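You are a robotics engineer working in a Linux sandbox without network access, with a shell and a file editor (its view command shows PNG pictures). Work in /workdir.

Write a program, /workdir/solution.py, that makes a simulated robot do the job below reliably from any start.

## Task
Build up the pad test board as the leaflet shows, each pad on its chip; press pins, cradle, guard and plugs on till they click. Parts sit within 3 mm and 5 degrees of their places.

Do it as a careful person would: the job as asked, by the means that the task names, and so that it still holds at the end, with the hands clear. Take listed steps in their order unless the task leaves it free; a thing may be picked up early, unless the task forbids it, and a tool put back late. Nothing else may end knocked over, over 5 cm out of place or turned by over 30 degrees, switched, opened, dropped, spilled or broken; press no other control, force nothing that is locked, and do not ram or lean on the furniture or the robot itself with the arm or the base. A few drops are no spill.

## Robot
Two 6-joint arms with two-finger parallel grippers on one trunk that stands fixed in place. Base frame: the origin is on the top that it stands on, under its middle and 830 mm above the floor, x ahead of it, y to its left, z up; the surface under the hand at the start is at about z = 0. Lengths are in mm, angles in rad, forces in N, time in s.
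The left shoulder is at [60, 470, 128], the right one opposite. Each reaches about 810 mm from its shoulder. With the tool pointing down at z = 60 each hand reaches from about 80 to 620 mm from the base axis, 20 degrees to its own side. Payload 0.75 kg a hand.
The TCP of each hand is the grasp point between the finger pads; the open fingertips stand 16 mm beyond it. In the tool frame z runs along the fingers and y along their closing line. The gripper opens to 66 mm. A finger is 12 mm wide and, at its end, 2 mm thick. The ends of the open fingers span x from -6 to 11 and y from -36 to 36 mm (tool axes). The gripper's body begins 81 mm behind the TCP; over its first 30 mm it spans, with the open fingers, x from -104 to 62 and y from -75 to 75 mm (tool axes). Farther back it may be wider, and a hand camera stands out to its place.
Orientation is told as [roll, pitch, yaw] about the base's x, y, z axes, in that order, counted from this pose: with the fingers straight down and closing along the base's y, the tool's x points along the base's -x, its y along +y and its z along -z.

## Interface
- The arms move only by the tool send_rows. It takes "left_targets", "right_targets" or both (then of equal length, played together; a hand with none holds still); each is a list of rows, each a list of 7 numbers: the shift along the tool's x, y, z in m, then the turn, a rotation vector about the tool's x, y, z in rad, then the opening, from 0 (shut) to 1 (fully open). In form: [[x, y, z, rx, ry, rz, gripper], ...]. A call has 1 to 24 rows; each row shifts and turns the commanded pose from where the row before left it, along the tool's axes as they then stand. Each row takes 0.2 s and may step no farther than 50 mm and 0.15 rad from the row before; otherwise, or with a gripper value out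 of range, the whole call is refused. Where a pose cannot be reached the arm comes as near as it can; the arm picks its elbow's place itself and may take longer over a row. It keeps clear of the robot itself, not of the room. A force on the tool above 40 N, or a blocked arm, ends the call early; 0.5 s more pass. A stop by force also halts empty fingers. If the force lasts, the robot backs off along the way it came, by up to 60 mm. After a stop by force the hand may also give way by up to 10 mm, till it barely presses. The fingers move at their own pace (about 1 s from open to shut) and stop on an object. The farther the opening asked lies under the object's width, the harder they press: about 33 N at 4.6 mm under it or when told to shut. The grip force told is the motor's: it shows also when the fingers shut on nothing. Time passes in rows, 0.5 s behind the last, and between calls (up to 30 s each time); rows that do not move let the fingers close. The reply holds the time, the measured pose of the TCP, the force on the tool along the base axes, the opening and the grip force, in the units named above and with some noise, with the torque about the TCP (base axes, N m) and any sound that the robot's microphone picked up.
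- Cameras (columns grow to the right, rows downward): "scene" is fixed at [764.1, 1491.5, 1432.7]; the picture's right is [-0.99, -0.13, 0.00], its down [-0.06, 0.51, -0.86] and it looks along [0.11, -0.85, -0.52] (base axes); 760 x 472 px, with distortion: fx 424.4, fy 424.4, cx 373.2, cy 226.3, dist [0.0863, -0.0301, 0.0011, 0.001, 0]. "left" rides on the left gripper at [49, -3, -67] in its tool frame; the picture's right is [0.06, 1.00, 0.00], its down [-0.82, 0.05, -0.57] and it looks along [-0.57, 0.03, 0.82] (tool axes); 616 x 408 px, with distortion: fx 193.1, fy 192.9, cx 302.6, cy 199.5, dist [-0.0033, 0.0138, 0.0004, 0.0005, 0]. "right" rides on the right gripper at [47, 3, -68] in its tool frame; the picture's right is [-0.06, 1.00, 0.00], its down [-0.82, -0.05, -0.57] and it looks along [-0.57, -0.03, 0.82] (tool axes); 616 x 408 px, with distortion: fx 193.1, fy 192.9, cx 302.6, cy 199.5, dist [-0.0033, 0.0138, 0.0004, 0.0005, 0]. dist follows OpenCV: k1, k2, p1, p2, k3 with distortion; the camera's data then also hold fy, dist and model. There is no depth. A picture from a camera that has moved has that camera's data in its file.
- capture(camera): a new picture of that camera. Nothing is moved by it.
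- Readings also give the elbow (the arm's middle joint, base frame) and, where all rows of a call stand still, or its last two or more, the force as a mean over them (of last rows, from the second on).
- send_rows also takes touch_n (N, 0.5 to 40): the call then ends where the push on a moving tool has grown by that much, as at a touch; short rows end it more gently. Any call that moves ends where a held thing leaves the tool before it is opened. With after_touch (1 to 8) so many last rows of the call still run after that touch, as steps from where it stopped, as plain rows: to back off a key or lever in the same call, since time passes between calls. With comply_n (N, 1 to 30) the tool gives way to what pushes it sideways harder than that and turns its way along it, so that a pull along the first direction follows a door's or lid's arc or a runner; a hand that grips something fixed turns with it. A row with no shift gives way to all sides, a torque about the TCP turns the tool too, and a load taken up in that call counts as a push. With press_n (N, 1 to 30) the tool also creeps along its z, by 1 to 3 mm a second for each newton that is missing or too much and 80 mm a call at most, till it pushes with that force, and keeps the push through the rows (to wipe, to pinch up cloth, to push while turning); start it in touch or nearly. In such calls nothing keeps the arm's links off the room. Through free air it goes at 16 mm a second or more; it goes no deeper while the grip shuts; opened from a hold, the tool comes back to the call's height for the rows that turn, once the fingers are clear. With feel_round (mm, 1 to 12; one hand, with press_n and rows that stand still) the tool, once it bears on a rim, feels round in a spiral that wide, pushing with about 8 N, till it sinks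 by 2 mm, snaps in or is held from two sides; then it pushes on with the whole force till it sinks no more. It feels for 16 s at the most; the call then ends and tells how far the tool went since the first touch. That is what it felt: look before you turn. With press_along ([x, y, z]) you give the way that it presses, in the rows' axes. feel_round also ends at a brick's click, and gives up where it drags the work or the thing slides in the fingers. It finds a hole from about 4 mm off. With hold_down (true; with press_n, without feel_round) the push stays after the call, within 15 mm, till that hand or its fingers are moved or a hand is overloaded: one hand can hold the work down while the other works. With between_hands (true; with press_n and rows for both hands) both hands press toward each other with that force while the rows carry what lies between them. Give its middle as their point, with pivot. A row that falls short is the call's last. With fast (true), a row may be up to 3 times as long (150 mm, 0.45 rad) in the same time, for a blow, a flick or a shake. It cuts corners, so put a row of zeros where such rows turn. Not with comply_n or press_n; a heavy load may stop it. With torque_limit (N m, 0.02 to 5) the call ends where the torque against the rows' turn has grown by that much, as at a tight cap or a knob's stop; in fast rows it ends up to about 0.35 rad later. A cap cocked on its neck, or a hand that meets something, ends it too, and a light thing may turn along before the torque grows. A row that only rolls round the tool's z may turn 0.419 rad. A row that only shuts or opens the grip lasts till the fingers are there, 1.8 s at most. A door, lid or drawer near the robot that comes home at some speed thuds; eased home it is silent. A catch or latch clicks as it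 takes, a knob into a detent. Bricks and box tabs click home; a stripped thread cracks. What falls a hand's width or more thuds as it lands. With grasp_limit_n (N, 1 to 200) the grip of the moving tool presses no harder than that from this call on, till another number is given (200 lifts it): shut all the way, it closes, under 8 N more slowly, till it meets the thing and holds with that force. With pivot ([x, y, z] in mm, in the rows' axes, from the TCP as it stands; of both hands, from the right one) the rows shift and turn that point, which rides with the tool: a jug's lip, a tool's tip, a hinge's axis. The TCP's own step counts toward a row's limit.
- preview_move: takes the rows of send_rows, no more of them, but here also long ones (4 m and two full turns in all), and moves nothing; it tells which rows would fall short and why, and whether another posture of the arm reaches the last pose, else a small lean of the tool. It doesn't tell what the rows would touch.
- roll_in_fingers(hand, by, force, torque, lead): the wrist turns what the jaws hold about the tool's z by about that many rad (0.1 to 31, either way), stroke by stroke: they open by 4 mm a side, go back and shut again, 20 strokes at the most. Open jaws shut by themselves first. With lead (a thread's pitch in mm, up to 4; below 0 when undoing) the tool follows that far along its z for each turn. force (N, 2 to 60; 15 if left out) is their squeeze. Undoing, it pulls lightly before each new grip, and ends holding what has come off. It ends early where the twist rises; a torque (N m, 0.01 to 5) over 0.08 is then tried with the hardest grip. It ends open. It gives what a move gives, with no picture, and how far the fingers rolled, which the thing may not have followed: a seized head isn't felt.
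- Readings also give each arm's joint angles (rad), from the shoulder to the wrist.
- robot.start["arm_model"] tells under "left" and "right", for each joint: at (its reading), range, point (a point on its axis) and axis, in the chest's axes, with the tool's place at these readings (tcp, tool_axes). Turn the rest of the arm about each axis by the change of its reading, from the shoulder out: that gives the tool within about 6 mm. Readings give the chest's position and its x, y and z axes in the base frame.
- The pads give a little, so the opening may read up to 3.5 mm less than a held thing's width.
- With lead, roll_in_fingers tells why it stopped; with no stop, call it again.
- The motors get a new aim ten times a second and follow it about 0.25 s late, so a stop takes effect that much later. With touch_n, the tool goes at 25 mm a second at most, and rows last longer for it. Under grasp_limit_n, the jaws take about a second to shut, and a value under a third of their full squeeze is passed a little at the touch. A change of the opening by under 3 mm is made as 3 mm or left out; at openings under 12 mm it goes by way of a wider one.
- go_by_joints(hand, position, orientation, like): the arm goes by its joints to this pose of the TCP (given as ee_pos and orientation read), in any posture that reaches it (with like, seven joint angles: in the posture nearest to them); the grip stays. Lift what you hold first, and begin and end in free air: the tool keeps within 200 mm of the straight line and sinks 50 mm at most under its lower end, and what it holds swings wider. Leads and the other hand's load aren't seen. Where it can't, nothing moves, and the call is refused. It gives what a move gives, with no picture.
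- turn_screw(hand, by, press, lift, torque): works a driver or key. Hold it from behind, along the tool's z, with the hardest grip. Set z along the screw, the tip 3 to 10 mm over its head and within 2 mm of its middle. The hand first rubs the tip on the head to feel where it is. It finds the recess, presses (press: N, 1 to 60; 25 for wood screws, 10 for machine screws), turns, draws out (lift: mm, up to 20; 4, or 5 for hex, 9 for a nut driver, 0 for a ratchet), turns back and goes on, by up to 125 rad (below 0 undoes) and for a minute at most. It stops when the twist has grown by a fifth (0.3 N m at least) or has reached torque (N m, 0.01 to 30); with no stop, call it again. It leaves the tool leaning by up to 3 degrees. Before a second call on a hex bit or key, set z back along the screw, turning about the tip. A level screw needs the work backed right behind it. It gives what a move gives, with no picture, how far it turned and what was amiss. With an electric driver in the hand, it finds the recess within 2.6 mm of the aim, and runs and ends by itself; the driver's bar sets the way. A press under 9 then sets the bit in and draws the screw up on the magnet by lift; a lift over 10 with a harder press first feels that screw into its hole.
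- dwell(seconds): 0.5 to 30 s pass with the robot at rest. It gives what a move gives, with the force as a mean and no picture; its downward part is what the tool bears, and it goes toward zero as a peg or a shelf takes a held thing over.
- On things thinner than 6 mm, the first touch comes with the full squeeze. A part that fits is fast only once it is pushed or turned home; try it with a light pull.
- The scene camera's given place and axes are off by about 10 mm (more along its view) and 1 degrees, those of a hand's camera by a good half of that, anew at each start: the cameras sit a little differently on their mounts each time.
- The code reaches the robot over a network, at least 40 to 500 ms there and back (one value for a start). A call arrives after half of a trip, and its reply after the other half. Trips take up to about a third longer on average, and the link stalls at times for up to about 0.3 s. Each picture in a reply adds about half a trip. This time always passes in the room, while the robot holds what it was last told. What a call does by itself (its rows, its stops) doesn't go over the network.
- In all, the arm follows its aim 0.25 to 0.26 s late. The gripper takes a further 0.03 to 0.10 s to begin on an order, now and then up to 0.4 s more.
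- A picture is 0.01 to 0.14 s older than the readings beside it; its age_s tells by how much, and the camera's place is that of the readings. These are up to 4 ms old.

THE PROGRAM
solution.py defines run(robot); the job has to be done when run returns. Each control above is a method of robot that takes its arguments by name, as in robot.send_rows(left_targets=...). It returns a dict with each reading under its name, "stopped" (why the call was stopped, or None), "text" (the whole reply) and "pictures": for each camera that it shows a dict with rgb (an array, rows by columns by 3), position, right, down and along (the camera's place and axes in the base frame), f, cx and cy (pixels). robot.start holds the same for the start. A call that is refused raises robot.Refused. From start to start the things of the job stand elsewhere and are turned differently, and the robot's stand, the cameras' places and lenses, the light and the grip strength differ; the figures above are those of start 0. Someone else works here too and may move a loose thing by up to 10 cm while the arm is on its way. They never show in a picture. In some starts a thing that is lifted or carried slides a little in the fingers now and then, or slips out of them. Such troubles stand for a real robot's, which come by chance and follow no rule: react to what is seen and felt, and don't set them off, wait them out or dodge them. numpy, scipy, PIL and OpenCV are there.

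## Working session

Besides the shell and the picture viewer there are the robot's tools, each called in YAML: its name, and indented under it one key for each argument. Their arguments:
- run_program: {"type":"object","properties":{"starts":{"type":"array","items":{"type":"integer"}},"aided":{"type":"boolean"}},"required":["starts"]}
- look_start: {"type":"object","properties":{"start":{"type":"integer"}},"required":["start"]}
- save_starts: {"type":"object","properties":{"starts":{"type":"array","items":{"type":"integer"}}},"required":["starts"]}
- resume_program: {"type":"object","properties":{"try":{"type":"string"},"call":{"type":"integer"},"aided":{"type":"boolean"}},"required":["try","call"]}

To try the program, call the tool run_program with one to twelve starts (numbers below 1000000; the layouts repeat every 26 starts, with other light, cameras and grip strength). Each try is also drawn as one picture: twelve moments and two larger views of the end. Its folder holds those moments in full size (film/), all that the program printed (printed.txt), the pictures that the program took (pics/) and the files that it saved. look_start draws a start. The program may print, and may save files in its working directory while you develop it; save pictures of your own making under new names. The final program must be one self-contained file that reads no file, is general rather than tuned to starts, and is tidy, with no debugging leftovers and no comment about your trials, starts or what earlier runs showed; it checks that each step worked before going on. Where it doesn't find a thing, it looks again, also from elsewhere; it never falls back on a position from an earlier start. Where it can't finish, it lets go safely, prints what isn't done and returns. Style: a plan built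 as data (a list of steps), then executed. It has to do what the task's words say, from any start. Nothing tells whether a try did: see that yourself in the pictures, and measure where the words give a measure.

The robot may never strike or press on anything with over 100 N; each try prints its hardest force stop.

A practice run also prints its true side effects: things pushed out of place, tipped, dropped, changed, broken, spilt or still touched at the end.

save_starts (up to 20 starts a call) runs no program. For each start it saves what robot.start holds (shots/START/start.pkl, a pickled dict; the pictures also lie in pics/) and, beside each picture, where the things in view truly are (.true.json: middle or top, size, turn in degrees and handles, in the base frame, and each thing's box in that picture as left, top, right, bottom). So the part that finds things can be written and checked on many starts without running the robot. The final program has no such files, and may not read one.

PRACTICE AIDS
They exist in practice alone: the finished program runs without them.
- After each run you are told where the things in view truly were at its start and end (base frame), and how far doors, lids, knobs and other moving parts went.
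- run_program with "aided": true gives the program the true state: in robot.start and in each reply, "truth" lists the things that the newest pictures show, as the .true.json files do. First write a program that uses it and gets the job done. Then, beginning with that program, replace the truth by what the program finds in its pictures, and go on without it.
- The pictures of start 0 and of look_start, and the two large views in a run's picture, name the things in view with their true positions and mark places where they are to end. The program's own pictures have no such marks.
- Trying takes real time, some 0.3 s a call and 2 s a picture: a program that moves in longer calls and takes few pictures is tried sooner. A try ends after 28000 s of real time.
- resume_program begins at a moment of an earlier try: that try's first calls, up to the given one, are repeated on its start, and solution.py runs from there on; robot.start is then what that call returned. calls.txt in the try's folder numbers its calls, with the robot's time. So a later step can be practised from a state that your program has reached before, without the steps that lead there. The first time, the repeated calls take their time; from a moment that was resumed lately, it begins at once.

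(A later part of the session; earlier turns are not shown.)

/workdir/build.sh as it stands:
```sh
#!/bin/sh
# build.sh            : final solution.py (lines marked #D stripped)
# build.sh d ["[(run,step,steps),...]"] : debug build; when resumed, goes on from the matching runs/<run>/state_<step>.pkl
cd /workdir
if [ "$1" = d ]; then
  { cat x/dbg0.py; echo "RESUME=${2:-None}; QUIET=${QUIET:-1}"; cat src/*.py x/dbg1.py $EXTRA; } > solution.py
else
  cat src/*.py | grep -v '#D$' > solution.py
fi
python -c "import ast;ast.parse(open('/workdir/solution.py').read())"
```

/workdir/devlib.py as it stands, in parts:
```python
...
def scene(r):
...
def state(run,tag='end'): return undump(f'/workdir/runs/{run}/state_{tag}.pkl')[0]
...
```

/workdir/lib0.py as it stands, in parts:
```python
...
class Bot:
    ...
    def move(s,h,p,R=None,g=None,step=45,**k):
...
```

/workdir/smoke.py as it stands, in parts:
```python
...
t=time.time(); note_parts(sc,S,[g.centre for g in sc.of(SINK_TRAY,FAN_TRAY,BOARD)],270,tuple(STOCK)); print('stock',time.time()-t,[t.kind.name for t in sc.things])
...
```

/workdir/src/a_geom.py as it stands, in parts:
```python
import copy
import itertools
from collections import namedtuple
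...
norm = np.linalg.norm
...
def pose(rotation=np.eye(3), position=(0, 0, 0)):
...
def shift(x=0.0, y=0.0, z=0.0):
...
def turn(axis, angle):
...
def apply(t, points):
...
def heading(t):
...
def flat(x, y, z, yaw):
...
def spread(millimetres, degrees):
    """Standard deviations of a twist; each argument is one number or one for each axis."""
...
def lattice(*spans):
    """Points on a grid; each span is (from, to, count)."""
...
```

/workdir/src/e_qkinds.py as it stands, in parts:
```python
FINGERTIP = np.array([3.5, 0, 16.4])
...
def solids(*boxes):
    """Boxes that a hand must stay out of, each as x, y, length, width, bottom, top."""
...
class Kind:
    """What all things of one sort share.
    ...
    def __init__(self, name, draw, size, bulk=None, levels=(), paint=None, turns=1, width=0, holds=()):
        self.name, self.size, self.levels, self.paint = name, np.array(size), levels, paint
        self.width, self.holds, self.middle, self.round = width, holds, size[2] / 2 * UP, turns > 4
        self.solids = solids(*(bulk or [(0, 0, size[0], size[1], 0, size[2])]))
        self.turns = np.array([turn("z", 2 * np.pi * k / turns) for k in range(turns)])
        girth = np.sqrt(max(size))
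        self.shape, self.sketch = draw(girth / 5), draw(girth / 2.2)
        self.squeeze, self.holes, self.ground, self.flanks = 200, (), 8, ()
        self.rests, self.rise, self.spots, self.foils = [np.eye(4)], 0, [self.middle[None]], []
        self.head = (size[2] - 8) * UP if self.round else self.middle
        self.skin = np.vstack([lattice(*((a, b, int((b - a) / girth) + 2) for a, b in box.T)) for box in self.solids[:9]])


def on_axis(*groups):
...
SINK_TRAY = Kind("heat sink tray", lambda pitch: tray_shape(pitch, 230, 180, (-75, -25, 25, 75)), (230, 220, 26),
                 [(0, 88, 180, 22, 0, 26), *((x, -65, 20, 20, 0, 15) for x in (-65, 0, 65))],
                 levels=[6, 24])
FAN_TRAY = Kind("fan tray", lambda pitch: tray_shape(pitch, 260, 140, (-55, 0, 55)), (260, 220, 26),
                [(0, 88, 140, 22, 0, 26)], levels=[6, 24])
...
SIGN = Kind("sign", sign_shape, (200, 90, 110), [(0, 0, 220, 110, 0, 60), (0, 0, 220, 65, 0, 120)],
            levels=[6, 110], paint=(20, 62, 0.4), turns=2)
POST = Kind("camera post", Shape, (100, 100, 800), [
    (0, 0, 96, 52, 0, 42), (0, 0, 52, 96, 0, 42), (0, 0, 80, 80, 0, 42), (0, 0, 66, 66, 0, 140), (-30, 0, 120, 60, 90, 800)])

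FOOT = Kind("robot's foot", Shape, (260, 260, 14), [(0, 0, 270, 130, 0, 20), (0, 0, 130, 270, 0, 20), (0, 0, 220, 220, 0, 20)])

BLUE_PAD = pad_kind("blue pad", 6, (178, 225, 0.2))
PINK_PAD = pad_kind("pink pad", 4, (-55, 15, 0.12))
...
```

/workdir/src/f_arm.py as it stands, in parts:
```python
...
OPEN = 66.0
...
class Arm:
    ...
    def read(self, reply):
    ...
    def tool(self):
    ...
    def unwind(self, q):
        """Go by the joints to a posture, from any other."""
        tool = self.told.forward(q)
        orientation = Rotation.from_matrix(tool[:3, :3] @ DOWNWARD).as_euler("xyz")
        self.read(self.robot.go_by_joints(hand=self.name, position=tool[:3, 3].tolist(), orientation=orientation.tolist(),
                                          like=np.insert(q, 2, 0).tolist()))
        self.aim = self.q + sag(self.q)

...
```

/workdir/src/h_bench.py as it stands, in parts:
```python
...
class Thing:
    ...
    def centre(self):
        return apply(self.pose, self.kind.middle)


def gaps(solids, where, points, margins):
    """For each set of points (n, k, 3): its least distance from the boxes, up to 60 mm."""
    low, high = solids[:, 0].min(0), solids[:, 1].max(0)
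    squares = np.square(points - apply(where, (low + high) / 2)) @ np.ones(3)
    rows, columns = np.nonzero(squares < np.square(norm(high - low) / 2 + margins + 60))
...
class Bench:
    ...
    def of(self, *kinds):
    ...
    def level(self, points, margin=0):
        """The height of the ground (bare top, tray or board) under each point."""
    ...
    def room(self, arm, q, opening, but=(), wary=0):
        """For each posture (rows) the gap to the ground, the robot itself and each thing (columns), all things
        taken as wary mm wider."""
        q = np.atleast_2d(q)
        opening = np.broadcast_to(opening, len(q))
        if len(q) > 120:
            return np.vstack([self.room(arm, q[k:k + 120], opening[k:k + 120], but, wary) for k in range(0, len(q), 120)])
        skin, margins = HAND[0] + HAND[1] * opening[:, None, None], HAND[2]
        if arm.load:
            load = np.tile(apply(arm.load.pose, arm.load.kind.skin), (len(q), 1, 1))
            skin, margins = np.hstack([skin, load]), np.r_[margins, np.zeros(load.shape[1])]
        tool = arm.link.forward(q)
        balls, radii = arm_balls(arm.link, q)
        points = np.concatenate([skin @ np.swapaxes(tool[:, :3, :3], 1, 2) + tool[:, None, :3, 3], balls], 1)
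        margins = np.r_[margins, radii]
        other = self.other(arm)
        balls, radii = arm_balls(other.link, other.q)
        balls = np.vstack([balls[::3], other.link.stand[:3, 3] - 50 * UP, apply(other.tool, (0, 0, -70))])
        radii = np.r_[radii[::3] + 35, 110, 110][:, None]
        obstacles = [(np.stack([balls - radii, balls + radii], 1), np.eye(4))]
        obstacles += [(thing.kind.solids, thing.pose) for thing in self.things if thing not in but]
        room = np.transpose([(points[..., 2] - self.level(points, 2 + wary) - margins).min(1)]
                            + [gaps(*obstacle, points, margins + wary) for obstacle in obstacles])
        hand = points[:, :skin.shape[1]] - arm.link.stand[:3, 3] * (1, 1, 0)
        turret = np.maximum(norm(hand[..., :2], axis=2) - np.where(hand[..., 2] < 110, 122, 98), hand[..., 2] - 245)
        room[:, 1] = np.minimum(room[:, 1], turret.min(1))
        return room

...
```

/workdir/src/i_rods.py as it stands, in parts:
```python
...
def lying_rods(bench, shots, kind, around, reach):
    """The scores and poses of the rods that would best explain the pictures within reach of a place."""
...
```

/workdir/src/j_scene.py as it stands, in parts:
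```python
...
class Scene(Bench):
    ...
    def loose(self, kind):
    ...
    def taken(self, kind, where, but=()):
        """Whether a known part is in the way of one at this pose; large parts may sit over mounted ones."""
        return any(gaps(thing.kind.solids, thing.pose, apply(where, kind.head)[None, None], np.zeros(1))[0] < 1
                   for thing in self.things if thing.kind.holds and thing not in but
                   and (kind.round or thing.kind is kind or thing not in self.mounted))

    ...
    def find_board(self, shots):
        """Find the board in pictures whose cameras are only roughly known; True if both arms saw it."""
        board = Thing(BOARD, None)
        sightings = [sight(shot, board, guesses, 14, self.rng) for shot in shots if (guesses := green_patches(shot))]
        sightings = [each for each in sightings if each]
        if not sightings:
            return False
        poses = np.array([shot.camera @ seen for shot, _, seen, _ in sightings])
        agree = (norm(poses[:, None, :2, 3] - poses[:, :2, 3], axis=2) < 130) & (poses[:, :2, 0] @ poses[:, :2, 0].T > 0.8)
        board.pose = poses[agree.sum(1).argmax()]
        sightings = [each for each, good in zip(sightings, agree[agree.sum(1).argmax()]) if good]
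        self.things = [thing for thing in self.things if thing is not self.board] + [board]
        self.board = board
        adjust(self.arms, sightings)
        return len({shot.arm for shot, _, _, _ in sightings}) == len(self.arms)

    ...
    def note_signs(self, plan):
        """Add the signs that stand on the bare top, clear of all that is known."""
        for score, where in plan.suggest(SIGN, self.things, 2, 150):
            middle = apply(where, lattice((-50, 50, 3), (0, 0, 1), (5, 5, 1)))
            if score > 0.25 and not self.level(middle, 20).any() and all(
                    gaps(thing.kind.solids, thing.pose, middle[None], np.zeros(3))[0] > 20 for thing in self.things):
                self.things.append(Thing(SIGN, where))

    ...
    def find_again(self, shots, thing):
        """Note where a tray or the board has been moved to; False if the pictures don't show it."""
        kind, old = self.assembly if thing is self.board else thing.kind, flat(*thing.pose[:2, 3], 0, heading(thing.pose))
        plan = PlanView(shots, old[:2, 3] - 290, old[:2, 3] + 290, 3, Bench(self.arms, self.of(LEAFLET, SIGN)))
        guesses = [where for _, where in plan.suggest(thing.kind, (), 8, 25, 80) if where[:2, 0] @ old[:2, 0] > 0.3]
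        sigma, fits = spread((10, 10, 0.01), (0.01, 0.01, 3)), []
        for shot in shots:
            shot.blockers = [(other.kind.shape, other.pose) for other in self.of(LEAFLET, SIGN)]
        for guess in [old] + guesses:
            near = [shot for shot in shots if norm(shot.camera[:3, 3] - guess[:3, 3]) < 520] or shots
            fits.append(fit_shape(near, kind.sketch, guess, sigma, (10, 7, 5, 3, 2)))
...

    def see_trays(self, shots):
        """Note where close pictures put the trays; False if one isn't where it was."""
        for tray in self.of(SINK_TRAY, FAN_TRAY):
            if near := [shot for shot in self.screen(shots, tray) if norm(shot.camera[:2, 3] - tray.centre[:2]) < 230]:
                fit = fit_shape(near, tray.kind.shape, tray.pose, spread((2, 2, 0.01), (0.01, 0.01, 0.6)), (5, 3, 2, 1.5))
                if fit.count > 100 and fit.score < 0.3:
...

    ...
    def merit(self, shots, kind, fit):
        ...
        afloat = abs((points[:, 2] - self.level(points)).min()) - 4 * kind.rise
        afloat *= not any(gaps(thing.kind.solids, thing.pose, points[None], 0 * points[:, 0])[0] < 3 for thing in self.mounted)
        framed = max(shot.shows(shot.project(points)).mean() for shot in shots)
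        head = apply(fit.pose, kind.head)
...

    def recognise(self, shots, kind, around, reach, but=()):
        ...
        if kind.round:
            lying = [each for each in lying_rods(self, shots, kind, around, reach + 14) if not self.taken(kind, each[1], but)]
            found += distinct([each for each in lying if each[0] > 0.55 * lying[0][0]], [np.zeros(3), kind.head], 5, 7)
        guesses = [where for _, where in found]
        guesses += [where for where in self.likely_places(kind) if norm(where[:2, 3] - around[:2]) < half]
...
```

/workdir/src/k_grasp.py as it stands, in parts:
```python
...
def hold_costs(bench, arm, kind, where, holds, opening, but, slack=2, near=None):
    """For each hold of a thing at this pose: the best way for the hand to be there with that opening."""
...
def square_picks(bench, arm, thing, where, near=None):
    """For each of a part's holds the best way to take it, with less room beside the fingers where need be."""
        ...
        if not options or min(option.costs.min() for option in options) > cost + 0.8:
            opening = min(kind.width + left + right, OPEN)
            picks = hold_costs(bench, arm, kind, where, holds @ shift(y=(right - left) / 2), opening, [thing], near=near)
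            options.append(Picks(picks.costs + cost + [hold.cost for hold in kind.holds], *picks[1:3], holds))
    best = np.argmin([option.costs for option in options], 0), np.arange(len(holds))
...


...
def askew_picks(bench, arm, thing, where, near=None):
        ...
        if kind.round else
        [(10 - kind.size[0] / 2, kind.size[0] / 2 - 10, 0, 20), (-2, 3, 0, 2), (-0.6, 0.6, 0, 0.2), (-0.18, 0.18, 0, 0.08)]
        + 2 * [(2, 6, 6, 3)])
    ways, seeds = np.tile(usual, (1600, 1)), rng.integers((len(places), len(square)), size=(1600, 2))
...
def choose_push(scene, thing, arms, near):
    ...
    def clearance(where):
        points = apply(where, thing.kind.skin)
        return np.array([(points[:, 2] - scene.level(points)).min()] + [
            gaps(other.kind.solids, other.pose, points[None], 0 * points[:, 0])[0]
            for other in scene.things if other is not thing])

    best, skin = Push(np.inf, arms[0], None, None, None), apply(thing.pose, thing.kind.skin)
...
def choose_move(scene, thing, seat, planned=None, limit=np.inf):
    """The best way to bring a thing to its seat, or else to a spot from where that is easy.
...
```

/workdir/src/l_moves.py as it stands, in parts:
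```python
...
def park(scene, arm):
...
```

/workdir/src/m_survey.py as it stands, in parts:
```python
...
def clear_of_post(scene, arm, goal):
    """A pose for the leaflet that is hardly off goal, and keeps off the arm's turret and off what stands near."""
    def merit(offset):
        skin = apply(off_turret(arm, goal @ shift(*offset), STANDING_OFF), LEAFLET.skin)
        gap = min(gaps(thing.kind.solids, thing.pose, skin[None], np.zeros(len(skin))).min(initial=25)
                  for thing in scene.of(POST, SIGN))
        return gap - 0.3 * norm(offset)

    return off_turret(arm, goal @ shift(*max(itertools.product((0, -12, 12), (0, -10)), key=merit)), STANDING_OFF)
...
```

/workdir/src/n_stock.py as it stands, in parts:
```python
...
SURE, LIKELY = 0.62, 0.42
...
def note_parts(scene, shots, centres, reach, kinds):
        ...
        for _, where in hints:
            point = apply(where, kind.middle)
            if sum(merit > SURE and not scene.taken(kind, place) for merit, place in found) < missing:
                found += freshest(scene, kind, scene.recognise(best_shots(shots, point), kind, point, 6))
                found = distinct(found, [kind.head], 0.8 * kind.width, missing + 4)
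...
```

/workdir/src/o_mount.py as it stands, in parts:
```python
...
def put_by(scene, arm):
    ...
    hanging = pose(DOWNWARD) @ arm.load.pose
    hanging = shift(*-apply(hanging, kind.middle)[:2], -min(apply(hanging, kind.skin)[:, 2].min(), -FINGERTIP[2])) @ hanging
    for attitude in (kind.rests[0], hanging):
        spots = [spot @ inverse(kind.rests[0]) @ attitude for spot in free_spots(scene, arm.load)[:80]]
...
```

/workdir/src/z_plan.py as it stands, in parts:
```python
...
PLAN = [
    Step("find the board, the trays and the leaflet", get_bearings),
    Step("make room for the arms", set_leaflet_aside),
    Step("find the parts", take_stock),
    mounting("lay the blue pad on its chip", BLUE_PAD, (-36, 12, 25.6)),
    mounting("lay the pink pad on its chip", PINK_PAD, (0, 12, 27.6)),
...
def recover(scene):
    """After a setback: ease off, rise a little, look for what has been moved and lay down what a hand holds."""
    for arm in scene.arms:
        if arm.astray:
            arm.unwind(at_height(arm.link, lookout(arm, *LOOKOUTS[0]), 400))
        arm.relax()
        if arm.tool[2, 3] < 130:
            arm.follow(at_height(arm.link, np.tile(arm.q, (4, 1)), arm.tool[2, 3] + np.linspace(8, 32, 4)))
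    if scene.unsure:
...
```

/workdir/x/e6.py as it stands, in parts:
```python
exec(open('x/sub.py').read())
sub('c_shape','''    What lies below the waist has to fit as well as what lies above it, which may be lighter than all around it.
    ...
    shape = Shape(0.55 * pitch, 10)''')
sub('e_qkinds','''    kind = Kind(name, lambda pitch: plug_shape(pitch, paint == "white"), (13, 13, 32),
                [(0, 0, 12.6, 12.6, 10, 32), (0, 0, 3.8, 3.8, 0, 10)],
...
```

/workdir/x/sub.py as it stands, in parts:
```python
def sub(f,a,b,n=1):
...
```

```bash
cd /workdir && python - <<'E'
exec(open('x/sub.py').read())
sub('e_qkinds','''        self.skin = np.vstack([lattice(*((a, b, int((b - a) / girth) + 2) for a, b in box.T)) for box in self.solids[:9]])
''','''        self.skin = np.vstack([lattice(*((a, b, int((b - a) / girth) + 2) for a, b in box.T))
                               for box in self.solids[:9]])
''')
sub('e_qkinds','''    (0, 0, 96, 52, 0, 42), (0, 0, 52, 96, 0, 42), (0, 0, 80, 80, 0, 42), (0, 0, 66, 66, 0, 140), (-30, 0, 120, 60, 90, 800)])

FOOT = Kind("robot's foot", Shape, (260, 260, 14), [(0, 0, 270, 130, 0, 20), (0, 0, 130, 270, 0, 20), (0, 0, 220, 220, 0, 20)])
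''','''    (0, 0, 96, 52, 0, 42), (0, 0, 52, 96, 0, 42), (0, 0, 80, 80, 0, 42), (0, 0, 66, 66, 0, 140),
    (-30, 0, 120, 60, 90, 800)])
FOOT = Kind("robot's foot", Shape, (260, 260, 14), [
    (0, 0, 270, 130, 0, 20), (0, 0, 130, 270, 0, 20), (0, 0, 220, 220, 0, 20)])
''')
sub('f_arm','''        self.read(self.robot.go_by_joints(hand=self.name, position=tool[:3, 3].tolist(), orientation=orientation.tolist(),
                                          like=np.insert(q, 2, 0).tolist()))''','''        self.read(self.robot.go_by_joints(hand=self.name, position=tool[:3, 3].tolist(),
                                          orientation=orientation.tolist(), like=np.insert(q, 2, 0).tolist()))''')
sub('h_bench','''            return np.vstack([self.room(arm, q[k:k + 120], opening[k:k + 120], but, wary) for k in range(0, len(q), 120)])''','''            return np.vstack([self.room(arm, q[k:k + 120], opening[k:k + 120], but, wary)
                              for k in range(0, len(q), 120)])''')
sub('j_scene','''        agree = (norm(poses[:, None, :2, 3] - poses[:, :2, 3], axis=2) < 130) & (poses[:, :2, 0] @ poses[:, :2, 0].T > 0.8)
''','''        places, headings = poses[:, :2, 3], poses[:, :2, 0]
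        agree = (norm(places[:, None] - places, axis=2) < 130) & (headings @ headings.T > 0.8)
''')
sub('j_scene','''        kind, old = self.assembly if thing is self.board else thing.kind, flat(*thing.pose[:2, 3], 0, heading(thing.pose))
''','''        kind = self.assembly if thing is self.board else thing.kind
        old = flat(*thing.pose[:2, 3], 0, heading(thing.pose))
''')
sub('j_scene','''        for tray in self.of(SINK_TRAY, FAN_TRAY):
            if near := [shot''','''        sigma = spread((2, 2, 0.01), (0.01, 0.01, 0.6))
        for tray in self.of(SINK_TRAY, FAN_TRAY):
            if near := [shot''')
sub('j_scene','''tray.pose, spread((2, 2, 0.01), (0.01, 0.01, 0.6)), (5, 3, 2, 1.5))''','''tray.pose, sigma, (5, 3, 2, 1.5))''')
sub('j_scene','''        afloat *= not any(gaps(thing.kind.solids, thing.pose, points[None], 0 * points[:, 0])[0] < 3 for thing in self.mounted)
''','''        afloat *= not any(thing.gap(points) < 3 for thing in self.mounted)
''')
sub('h_bench','''        return apply(self.pose, self.kind.middle)

''','''        return apply(self.pose, self.kind.middle)

    def gap(self, points):
        """How near the nearest of the points comes to the thing, up to 60 mm."""
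        return gaps(self.kind.solids, self.pose, points[None], np.zeros(len(points)))[0]

''')
sub('j_scene','''        return any(gaps(thing.kind.solids, thing.pose, apply(where, kind.head)[None, None], np.zeros(1))[0] < 1
''','''        return any(thing.gap(apply(where, kind.head)[None]) < 1
''')
sub('j_scene','''            if score > 0.25 and not self.level(middle, 20).any() and all(
                    gaps(thing.kind.solids, thing.pose, middle[None], np.zeros(3))[0] > 20 for thing in self.things):
''','''            if score > 0.25 and not self.level(middle, 20).any() and all(each.gap(middle) > 20 for each in self.things):
''')
sub('k_grasp','''        return np.array([(points[:, 2] - scene.level(points)).min()] + [
            gaps(other.kind.solids, other.pose, points[None], 0 * points[:, 0])[0]
            for other in scene.things if other is not thing])
''','''        return np.array([(points[:, 2] - scene.level(points)).min()]
                        + [other.gap(points) for other in scene.things if other is not thing])
''')
sub('m_survey','''        gap = min(gaps(thing.kind.solids, thing.pose, skin[None], np.zeros(len(skin))).min(initial=25)
                  for thing in scene.of(POST, SIGN))
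        return gap - 0.3 * norm(offset)
''','''        return min(25, *(thing.gap(skin) for thing in scene.of(POST, SIGN))) - 0.3 * norm(offset)
''')
sub('j_scene','''            lying = [each for each in lying_rods(self, shots, kind, around, reach + 14) if not self.taken(kind, each[1], but)]
''','''            lying = [each for each in lying_rods(self, shots, kind, around, reach + 14)
                     if not self.taken(kind, each[1], but)]
''')
sub('k_grasp','''            opening = min(kind.width + left + right, OPEN)
            picks = hold_costs(bench, arm, kind, where, holds @ shift(y=(right - left) / 2), opening, [thing], near=near)
''','''            opening, aside = min(kind.width + left + right, OPEN), shift(y=(right - left) / 2)
            picks = hold_costs(bench, arm, kind, where, holds @ aside, opening, [thing], near=near)
''')
sub('k_grasp','''        [(10 - kind.size[0] / 2, kind.size[0] / 2 - 10, 0, 20), (-2, 3, 0, 2), (-0.6, 0.6, 0, 0.2), (-0.18, 0.18, 0, 0.08)]
        + 2 * [(2, 6, 6, 3)])''','''        [(10 - kind.size[0] / 2, kind.size[0] / 2 - 10, 0, 20), (-2, 3, 0, 2), (-0.6, 0.6, 0, 0.2),
         (-0.18, 0.18, 0, 0.08)] + 2 * [(2, 6, 6, 3)])''')
sub('n_stock','''            point = apply(where, kind.middle)
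            if merit < 0.1 * scene.rigour or scene.taken(kind, where) or sum(each[0] > SURE for each in checked) >= missing:
''','''            point, enough = apply(where, kind.middle), sum(each[0] > SURE for each in checked) >= missing
            if enough or merit < 0.1 * scene.rigour or scene.taken(kind, where):
''')
sub('o_mount','''    for arm in scene.arms:
        park(scene, arm)
    options = []
    for thing in sorted(things, key=lambda each: min(square_picks(scene, arm, each, each.pose).costs.min() for arm in scene.arms)):
        options.append((thing, choose_move(scene, thing, seat, limit=min((move.cost for _, move in options), default=np.inf))))
''','''    def difficulty(thing):
        return min(square_picks(scene, arm, thing, thing.pose).costs.min() for arm in scene.arms)

    for arm in scene.arms:
        park(scene, arm)
    options = []
    for thing in sorted(things, key=difficulty):
        limit = min((move.cost for _, move in options), default=np.inf)
        options.append((thing, choose_move(scene, thing, seat, limit=limit)))
''')
sub('o_mount','''    hanging = shift(*-apply(hanging, kind.middle)[:2], -min(apply(hanging, kind.skin)[:, 2].min(), -FINGERTIP[2])) @ hanging
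''','''    lowest = min(apply(hanging, kind.skin)[:, 2].min(), -FINGERTIP[2])
    hanging = shift(*-apply(hanging, kind.middle)[:2], -lowest) @ hanging
''')
sub('a_geom','''import copy
''','''"""Build up the pad test board.

The hand cameras find the board, the trays and the parts by fitting their edges, which also shows how each arm differs
from its readings. The steps of PLAN, at the end of this file, are then carried out in turn. Each checks its result by
sight, feel or sound, and raises a Setback where it hasn't worked; it is then tried again.
"""
import copy
''')
E
grep -n '.\{121,\}' src/*.py | grep -v '#D$' | cut -c1-170; ./build.sh && python x/names.py; sed -n 45,100p src/a_geom.py; cat src/b_kin.py src/g_calib.py src/i_plan.py
```

```text
unused globals ['LEAFLET_EDGE', 'run']
unused methods []
unused attrs set()
long []
def turn(axis, angle):
    return pose(rotvec(np.eye(3)["xyz".index(axis)] * angle))


def inverse(t):
    return pose(t[:3, :3].T, -t[:3, :3].T @ t[:3, 3])


def from_twist(twist):
    return pose(rotvec(twist[3:6]), twist[:3])


def to_twist(t):
    return np.concatenate([t[..., :3, 3], Rotation.from_matrix(t[..., :3, :3]).as_rotvec()], -1)


def apply(t, points):
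    return np.asarray(points, float) @ t[:3, :3].T + t[:3, 3]


def heading(t):
    return np.arctan2(t[1, 0], t[0, 0])


def flat(x, y, z, yaw):
    return shift(x, y, z) @ turn("z", yaw)


def along(position, axis):
    """The pose whose z runs along the axis, with its y level."""
    across = unit(np.cross(UP, axis) + (0, 1e-9, 0))
    return pose(np.c_[np.cross(across, axis), across, axis], position)


def wrap(angle):
    return (angle + np.pi) % (2 * np.pi) - np.pi


def ramp(value, low, high):
    return np.clip((value - low) / (high - low), 0, 1)


def spread(millimetres, degrees):
    """Standard deviations of a twist; each argument is one number or one for each axis."""
    return np.r_[np.ones(3) * millimetres, np.ones(3) * degrees * DEG]


def lattice(*spans):
    """Points on a grid; each span is (from, to, count)."""
    return np.stack(np.meshgrid(*(np.linspace(*span) for span in spans)), -1).reshape(-1, len(spans))


def between(start, end, pace):
    """Poses on the straight way from start to end, without the first."""
    rotation = to_twist(inverse(start) @ end)[3:]
    way = end[:3, 3] - start[:3, 3]


# ---------------------------------------------------------------- arm kinematics

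JOINTS = [0, 1, 3, 4, 5, 6]


def spin(axis, angles):
    """Rotation matrices about the y or z axis for an array of angles."""
    cos, sin = np.cos(angles), np.sin(angles)
    result = np.zeros(np.shape(angles) + (3, 3))
    i, j, k = (0, 1, 2) if axis == "z" else (2, 0, 1)
    result[..., i, i], result[..., j, j], result[..., k, k] = cos, cos, 1
    result[..., j, i], result[..., i, j] = sin, -sin
    return result


class Linkage:
    """The geometry of one arm: turret, shoulder, elbow and a wrist whose three axes meet.

    Joint angles are those that the motors read; stand, offsets and tip tell how the real arm differs."""

    def __init__(self, model, chest):
        points, angles = np.array(model["point"]), np.array(model["at"])
        self.side = np.sign(model["axis"][0][2])
        self.stand = shift(*points[1][:2], points[1, 2] + chest[2])
        self.limits = np.array(model["range"])[JOINTS]
        self.upper, self.fore = norm(points[3] - points[1]), norm(points[5] - points[3])
        self.hand = norm(np.array(model["tcp"]) - points[5]) * UP
        self.offsets, self.tip = np.zeros(6), np.zeros(3)
        outward = (np.cos(angles[0]), self.side * np.sin(angles[0]), 0)
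        self.crook = np.arctan2((points[3] - points[1]) @ outward, points[3, 2] - points[1, 2]) - angles[1]

    def chain(self, q):
        """Elbow, wrist, tool pose and the six joint axes for joint angles q (..., 6)."""
        q = q + self.offsets
        turret = self.stand[:3, :3] @ spin("z", self.side * q[..., 0])
        elbow = self.stand[:3, 3] + self.upper * (turret @ spin("y", q[..., 1] + self.crook))[..., 2]
        fore = turret @ spin("y", q[..., 1] + q[..., 2]) @ spin("z", self.side * q[..., 3])
        wrist = elbow + self.fore * fore[..., 2]
        tool = np.zeros(q.shape[:-1] + (4, 4))
        tool[..., :3, :3] = fore @ spin("y", q[..., 4]) @ spin("z", self.side * q[..., 5])
        tool[..., :3, 3], tool[..., 3, 3] = wrist + tool[..., :3, :3] @ (self.hand + self.tip), 1
        axes = [self.side * turret[..., 2], turret[..., 1], turret[..., 1],
                self.side * fore[..., 2], fore[..., 1], self.side * tool[..., :3, 2]]
        return elbow, wrist, tool, np.stack(axes, -2)

    def forward(self, q):
        return self.chain(q)[2]

    def extent(self, q):
        """How far each joint is from the middle of its range, as a share of the way to its end."""
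        return 2 * np.abs(q - self.limits.mean(1)) / np.ptp(self.limits, axis=1)

    def levers(self, q, point):
        """How a point that rides with the hand moves with each joint, and the joints' axes."""
        elbow, wrist, _, axes = self.chain(q)
        shoulder = np.broadcast_to(self.stand[:3, 3], elbow.shape)
        pivots = np.stack([shoulder, shoulder, elbow, wrist, wrist, wrist], -2)
        return np.cross(axes, np.asarray(point)[..., None, :] - pivots), axes

    def solve(self, tool):
        """Joint angles (elbow up, wrist bent forward) for tool poses, and the wrist's distance."""
        tool = inverse(self.stand) @ tool
        reach = tool[..., :3, 3] - tool[..., :3, :3] @ (self.hand + self.tip)
        distance, outward = norm(reach, axis=-1), norm(reach[..., :2], axis=-1)
        azimuth = np.arctan2(reach[..., 1], reach[..., 0])
        cosine = (distance ** 2 - self.upper ** 2 - self.fore ** 2) / (2 * self.upper * self.fore)
        bend = np.arccos(np.clip(cosine, -1, 1))
        lean = np.arctan2(outward, reach[..., 2])
        lean = lean - np.arctan2(self.fore * np.sin(bend), self.upper + self.fore * np.cos(bend))
        rest = np.swapaxes(spin("z", azimuth) @ spin("y", lean + bend), -1, -2) @ tool[..., :3, :3]
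        q = np.stack([self.side * azimuth, lean - self.crook, bend + self.crook,
                      self.side * np.arctan2(rest[..., 1, 2], rest[..., 0, 2]),
                      np.arccos(np.clip(rest[..., 2, 2], -1, 1)),
                      self.side * np.arctan2(rest[..., 2, 1], -rest[..., 2, 0])], -1)
        return q - self.offsets, distance


# ---------------------------------------------------------------- calibration

def whitening(information, millimetres, degrees):
    """The matrix that scales a fit's error to unit noise, with an allowance for the model's flaws."""
    covariance = np.linalg.inv(information / 2 + 1e-9 * np.eye(6))
    return np.linalg.cholesky(np.linalg.inv(covariance + np.diag(spread(millimetres, degrees) ** 2))).T


def find_lens(arm, shots):
    """Place the camera on its hand from pictures of the fingers; True if they fit."""
    rng, arm.lens = np.random.default_rng(0), arm.mount
    views = []
    for shot in shots:
        view = shot.seen_in(shot.camera)
        view.free, view.only = np.ones_like(shot.free), finger_shape(shot.opening)
        views.append(view)
    nominal, sigma = inverse(arm.mount), spread(8, 0.6)
    best = Fit(nominal, 0, 0, None)
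    for attempt in range(300):
        start = nominal @ shift(*rng.normal(size=3) * min(attempt, 7))
        fit = fit_shape(views, None, nominal, sigma, (10, 7, 4, 2.5, 1.5), start)
        best = max(best, fit, key=lambda f: f.score)
        if best.score > 0.85 and attempt > 5:
            break
    arm.lens = inverse(best.pose)
    arm.lens_fit = (arm.lens, whitening(best.information, 0.1, 0.05))
    return best.score > 0.6


def adjust(arms, sightings):
    """Set the arms' offsets, and the places of the things sighted, so that all sightings agree."""
    things = list(dict.fromkeys(thing for _, thing, _, _ in sightings))
    places = np.array([(*thing.pose[:2, 3], heading(thing.pose)) for thing in things])
    sigma = np.r_[[1.2] * 3, [3.5 * DEG] * 6, spread(8, 0.6), spread((4, 4, 2), (0.5, 0.5, 0.1))]
    sigma = np.r_[np.tile(sigma, len(arms)), np.tile((60, 60, 0.3), len(things))]
    groups = [[np.array(column) for column in zip(*(
        (shot.q, things.index(thing), seen, weight) for shot, thing, seen, weight in sightings if shot.arm is arm))]
        for arm in arms]

    def errors(x):
        result = [x / sigma]
        own, moves = np.split(x, [-3 * len(things)])
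        for thing, (px, py, yaw) in zip(things, places + moves.reshape(-1, 3)):
            thing.pose = flat(px, py, 0, yaw)
        poses = np.array([thing.pose for thing in things])
        for arm, group, values in zip(arms, groups, own.reshape(len(arms), -1)):
            arm.link.tip, arm.link.offsets = values[:3], values[3:9]
            arm.lens = arm.mount @ from_twist(values[9:15])
            arm.link.stand = arm.told.stand @ from_twist(values[15:])
            result.append(arm.lens_fit[1] @ to_twist(arm.lens @ inverse(arm.lens_fit[0])))
            if group:
                q, index, seen, weight = group
                miss = np.linalg.inv(arm.link.forward(q) @ arm.lens @ seen) @ poses[index]
                result.append(np.einsum("nij,nj->ni", weight, to_twist(miss)).ravel())
        return np.concatenate(result)

    start = [np.r_[arm.link.tip, arm.link.offsets, to_twist(inverse(arm.mount) @ arm.lens),
                   to_twist(inverse(arm.told.stand) @ arm.link.stand)] for arm in arms]
    errors(least_squares(errors, np.concatenate([*start, 0 * places.ravel()]), loss="soft_l1", f_scale=2,
                         x_scale=sigma, ftol=1e-5).x)


def best_fit(shots, kind, guesses, sigma, rng, tries, reach=8, enough=0.75):
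    """The best fit from repeated searches around the guesses."""
    fits = []
    for _ in range(tries):
        for guess in guesses:
            start = seek(shots, kind.sketch, guess, sigma, rng, reach)
            start = seek(shots, kind.sketch, start, sigma / 3, rng, reach // 2)
            fits.append(fit_shape(shots, kind.shape, guess, 2 * sigma, (2.5, 2, 1.5), start))
        best = max(fits, key=lambda fit: fit.score * fit.count ** 0.2)
        if best.score > enough:
            break
    return best


def sight(shot, thing, guesses, doubt, rng):
    """A sighting of a thing in one picture, for adjust; None if the thing doesn't show well."""
    fit = best_fit([shot], thing.kind, guesses, spread(doubt, doubt / 4), rng, int(doubt / 2), 4 + doubt, 0.65)
    if fit.score > 0.55 and fit.count > 0.3 * len(thing.kind.shape.points):
        return shot, thing, inverse(shot.camera) @ fit.pose, whitening(fit.information, 0.5, 0.25)


def green_patches(shot):
    """Poses of the board that would explain a green patch of its size in the picture."""
    green = np.uint8(colour_match((105, 175, 0.2), shot.smooth) * shot.free > 0.5)
    guesses = []
    for contour in cv2.findContours(cv2.morphologyEx(green, cv2.MORPH_CLOSE, np.ones((5, 5))),
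                                    cv2.RETR_EXTERNAL, cv2.CHAIN_APPROX_SIMPLE)[0]:
        rays, eye = shot.rays(contour[:, 0]) @ shot.camera[:3, :3].T, shot.camera[:3, 3]
        if cv2.contourArea(contour) < 300 or unit(rays)[:, 2].max() > -0.3:
            continue
        middle, sides, angle = cv2.minAreaRect(np.float32(eye[:2] + rays[:, :2] * (19.6 - eye[2]) / rays[:, 2:]))
        if 145 < max(sides) < 225 and 75 < min(sides) < 130:
            guesses += [flat(*middle, 0, (angle + 90 * (sides[1] > sides[0]) + half) * DEG) for half in (0, 180)]
    return guesses


# ---------------------------------------------------------------- plan views

class PlanView:
    """Many pictures laid over each other, as if seen from straight above."""

    def __init__(self, shots, low, high, step, bench):
        self.shots, self.low, self.step, self.layers = shots, np.array(low, float), step, {}
        self.screens = [thing for thing in bench.things if thing.kind in (LEAFLET, SIGN)]
        x, y = (np.arange(self.low[k] + 3.5 * step, high[k] + 4 * step, 8 * step) for k in (0, 1))
        self.ground = np.stack([*np.meshgrid(x, y), np.zeros((len(y), len(x)))], -1)
        self.ground[..., 2] = ndimage.uniform_filter(bench.level(self.ground), 2)

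    def layer(self, height):
        """The colours and the edges of what lies that high over the ground."""
        if height not in self.layers:
            total = np.zeros((*np.multiply(self.ground.shape[:2], 8), 6), np.float32)
            for shot in self.shots:
                self._add(total, shot, self.ground + height * UP)
            total[..., :5] /= total[..., 5:] + 1e-4
            self.layers[height] = total[..., :3], total[..., 3:5]
        return self.layers[height]

    def _add(self, total, shot, knots):
        pixels, sight = shot.project(knots), shot.camera[:3, 3] - knots
        distance = norm(sight, axis=-1)
        seen = shot.shows(pixels) & (sight[..., 2] > 0.45 * distance)
        for thing in self.screens:
            back = inverse(thing.pose)
            seen[seen] &= ~thing.kind.shape.hides(apply(back, shot.camera[:3, 3]), apply(back, knots[seen]), -12)
        if not seen.any():
            return
        rows, columns = (slice(k.min(), k.max() + 1) for k in np.nonzero(seen))
        weight = (seen * (sight[..., 2] / distance) ** 4 * (300 / distance) ** 2)[rows, columns]
        grid = cv2.resize(pixels[rows, columns].astype(np.float32), None, fx=8, fy=8)
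        weight = np.maximum(2 * cv2.resize(np.float32(weight > 0), None, fx=8, fy=8) - 1, 0) * cv2.resize(
            np.float32(weight), None, fx=8, fy=8)
        weight *= cv2.remap(np.uint8(shot.free), grid, None, cv2.INTER_NEAREST)
        colour = shot.colours(grid)
        total[8 * rows.start:8 * rows.stop, 8 * columns.start:8 * columns.stop] += weight[..., None] * np.dstack(
            [colour, edge_field(colour, 0.04), np.ones_like(weight)])

    def footprint(self, solids, where, image, low):
        """Paint the boxes of a thing at this pose into a plan image whose corner lies at low."""
        for box in solids:
            corners = apply(where, lattice(*((a, b, 2) for a, b in box.T)))[:, :2]
            cells = cv2.convexHull(np.rint((corners - low) / self.step * 16).astype(np.int32))
            cv2.fillConvexPoly(image, cells, 1, shift=4)
        return image

    def search(self, kind, rest, taken):
        """Scores and poses at which a thing that lies as rest tells would explain the edges and colours."""
        points, tangents = kind.shape.outline(apply(inverse(rest), 5000 * UP))
        points, tangents = apply(rest, points), tangents @ rest[:3, :3].T
        points, tangents = (each[np.abs(tangents[:, 2]) < 0.6] for each in (points, tangents))
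        upright_rod = kind.round and abs(rest[2, 2]) > 0.9
        heights = np.array([28] if upright_rod else kind.levels)
        levels = heights[np.abs(points[:, 2:] - heights).argmin(1)]
        radius = int((norm(points[:, :2], axis=1).max() + 14) / self.step)
        sweep = 0 if upright_rod else 2 * np.pi / (1 if kind.round else len(kind.turns))
        colour = self.layer(heights[0])[0]
        covered, blank = np.zeros(colour.shape[:2], np.float32), np.zeros((2 * radius + 1,) * 2, np.float32)
        for thing in taken:
            tall = thing.kind.solids[:, 1, 2] > thing.kind.ground + 6.5 + kind.rise
            self.footprint(thing.kind.solids[tall], thing.pose, covered, self.low)
        if kind.paint:
            black, white = kind.paint == "black", kind.paint == "white"
            match = cv2.dilate(colour_match(kind.paint, colour), self.disc(3.5 * black))
            near, far = self.disc(8 if black else 3), self.disc(12 if black else 8)
        down, across = np.indices(blank.shape) - radius
        found = []
        for yaw in np.linspace(0, sweep, int(sweep * radius / 3) + 1, endpoint=False):
            cells = np.rint(apply(turn("z", yaw), points)[:, 1::-1] / self.step).astype(int) + radius
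            doubled = 2 * (np.arctan2(tangents[:, 1], tangents[:, 0]) + yaw) + np.pi
            score = 0
            for level in heights:
                for channel, wave in enumerate((np.cos, np.sin)):
                    kernel = blank.copy()
                    np.add.at(kernel, tuple(cells[levels == level].T), wave(doubled[levels == level]) / len(points))
                    score = score + correlate(self.layer(level)[1][..., channel], kernel)
            if kind.paint:
                inside = self.footprint(kind.solids, turn("z", yaw) @ rest, blank.copy(), -radius * self.step)
                around = cv2.dilate(inside, far) - cv2.dilate(inside, near)
                bearing = (np.arctan2(down, across) - yaw) / np.pi
                side = np.rint(2 * bearing) % 4 if white else np.floor(bearing) % 2
                own, *sides = (correlate(match, area / area.sum())
                               for area in [inside] + [around * (side == k) for k in np.unique(side)])
                score *= np.sqrt(np.clip(own - np.max(sides, 0) + 0.15, 0, 0.5 if white else 1))
            peaks = np.argwhere((score == cv2.dilate(score, np.ones((5, 5)))) & (score > 0.05) & (covered == 0))
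            for row, column in peaks[np.argsort(-score[tuple(peaks.T)])[:12]]:
                x, y = self.low + self.step * np.array([column, row])
                found.append((score[row, column], flat(x, y, self.ground[row // 8, column // 8, 2], yaw) @ rest))
        return found

    def clutter(self, kind, where):
        """The share of sharp edges on the ground that a thing at this pose would cover; glare has none."""
        edges = norm(self.layer(0)[1], axis=2)
        sharp = cv2.morphologyEx(edges, cv2.MORPH_TOPHAT, np.ones((5, 5))) > 0.35
        under = self.footprint(kind.solids, where, 0 * edges, self.low) > 0
        return np.mean(sharp[under]) if under.any() else 1.0

    def disc(self, radius):
        return cv2.getStructuringElement(cv2.MORPH_ELLIPSE, (int(2 * radius / self.step) | 1,) * 2)

    def suggest(self, kind, taken, count, apart, lever=0, rests=()):
        """The best scores and poses for a kind that differ by more than apart mm, at lever mm from the middle."""
        found = [each for rest in rests or kind.rests for each in self.search(kind, rest, taken)]
        return distinct(found, kind.middle + lever * np.vstack([np.eye(3), -np.eye(3)]), apart, count)


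def distinct(found, points, apart, count):
    """The best of the scored poses that carry the points to different places."""
    kept, places = [], np.zeros((0, len(points), 3))
    for score, where in sorted(found, key=lambda pair: -pair[0]):
        place = apply(where, points)
        if len(kept) < count and (norm(places - place, axis=2).max(1) > apart).all():
            kept, places = kept + [(score, where)], np.vstack([places, [place]])
    return kept


def edge_field(colour, faint):
    """For each pixel the doubled direction across its edge times its clearness, which is a half at a faint one."""
    dx, dy = (cv2.Sobel(colour, -1, k, 1 - k, scale=1 / 8) for k in (1, 0))
    xx, yy, xy, grey = (cv2.transform(each, np.full((1, 3), 1 / 3)) for each in (dx * dx, dy * dy, dx * dy, colour))
    return np.dstack([xx - yy, 2 * xy]) / (xx + yy + np.square(faint * (grey + 25)))[..., None]


def correlate(image, kernel):
    return cv2.filter2D(image, -1, kernel, borderType=cv2.BORDER_CONSTANT)


def colour_match(paint, colour):
    """How well colours (rows, columns, rgb) suit a paint; a step of 1 is a clear difference."""
    hue, saturation, value = np.moveaxis(cv2.cvtColor(np.float32(colour), cv2.COLOR_RGB2HSV), -1, 0)
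    if paint == "black":
        return 2 * np.log(120 / (value + 8))
    if paint == "white":
        return 3 * np.log(value + 8) - 10 * np.maximum(saturation - 0.15, 0)
    first, last, least = paint
    astray = np.abs(wrap((hue - (first + last) / 2) * DEG)) / DEG - (last - first) / 2
    washed_out = (least < 0.15) * 0.4 * ramp(np.min(colour, -1), 235, 250)
    return np.float32(np.maximum(ramp(astray, 8, 0) * ramp(saturation, least / 2, least), washed_out))
```

save_starts:
  starts: [2668,2694,2720,2684,2710,2726,2752,2774,2730,2732,2735,2737,2738,2740,2742,2751,2754,2739]

```text
start 2668: the simulator could not run this start; take another
start 2694: the simulator could not run this start; take another
start 2720: the simulator could not run this start; take another
start 2684: the simulator could not run this start; take another
start 2710: the simulator could not run this start; take another
start 2726: the simulator could not run this start; take another
shots/2752: start.pkl, pics/000_scene.true.json, pics/000_right.true.json, pics/000_left.true.json
start 2774: the simulator could not run this start; take another
shots/2730: start.pkl, pics/000_scene.true.json, pics/000_right.true.json, pics/000_left.true.json
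shots/2732: start.pkl, pics/000_scene.true.json, pics/000_right.true.json, pics/000_left.true.json
shots/2735: start.pkl, pics/000_scene.true.json, pics/000_right.true.json, pics/000_left.true.json
shots/2737: start.pkl, pics/000_scene.true.json, pics/000_right.true.json, pics/000_left.true.json
shots/2738: start.pkl, pics/000_scene.true.json, pics/000_right.true.json, pics/000_left.true.json
shots/2740: start.pkl, pics/000_scene.true.json, pics/000_right.true.json, pics/000_left.true.json
shots/2742: start.pkl, pics/000_scene.true.json, pics/000_right.true.json, pics/000_left.true.json
shots/2751: start.pkl, pics/000_scene.true.json, pics/000_right.true.json, pics/000_left.true.json
shots/2754: start.pkl, pics/000_scene.true.json, pics/000_right.true.json, pics/000_left.true.json
shots/2739: start.pkl, pics/000_scene.true.json, pics/000_right.true.json, pics/000_left.true.json
```

```bash
cd /workdir && KEEP=1 python smoke.py 050_start20 3 7 16 2>&1 | grep -v "^  #" | tail -5 | cut -c1-150; python - <<'E'
from devlib import *
sc=state('063_start2623','18'); arm=sc.arms[0]
print(clear_of_post(sc,arm,sc.leaflet_home)[:3,3],sc.leaflet_home[:3,3])
th=sc.loose(SIGN)+sc.mounted; print([round(t.gap(np.array([[450.,85,120]]))) for t in th])
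E
./build.sh d
```

```text
stock 0.0009970664978027344 ['camera post', "robot's foot", "robot's foot", 'board', 'sign', 'leaflet', 'heat sink tray', 'fan tray', 'heat sink', 'cr
setback 3 the blue pad doesn't sit right
setback 7 the pin doesn't sit right
setback 16 the white plug isn't where it was
MB 294
[197.81 244.89   0.  ] [188.11 237.84   0.  ]
[60, 60, 60, 60, 59, 60, 60, 60, 60, 48, 36, 36, 33, 60, 60, 60]
```

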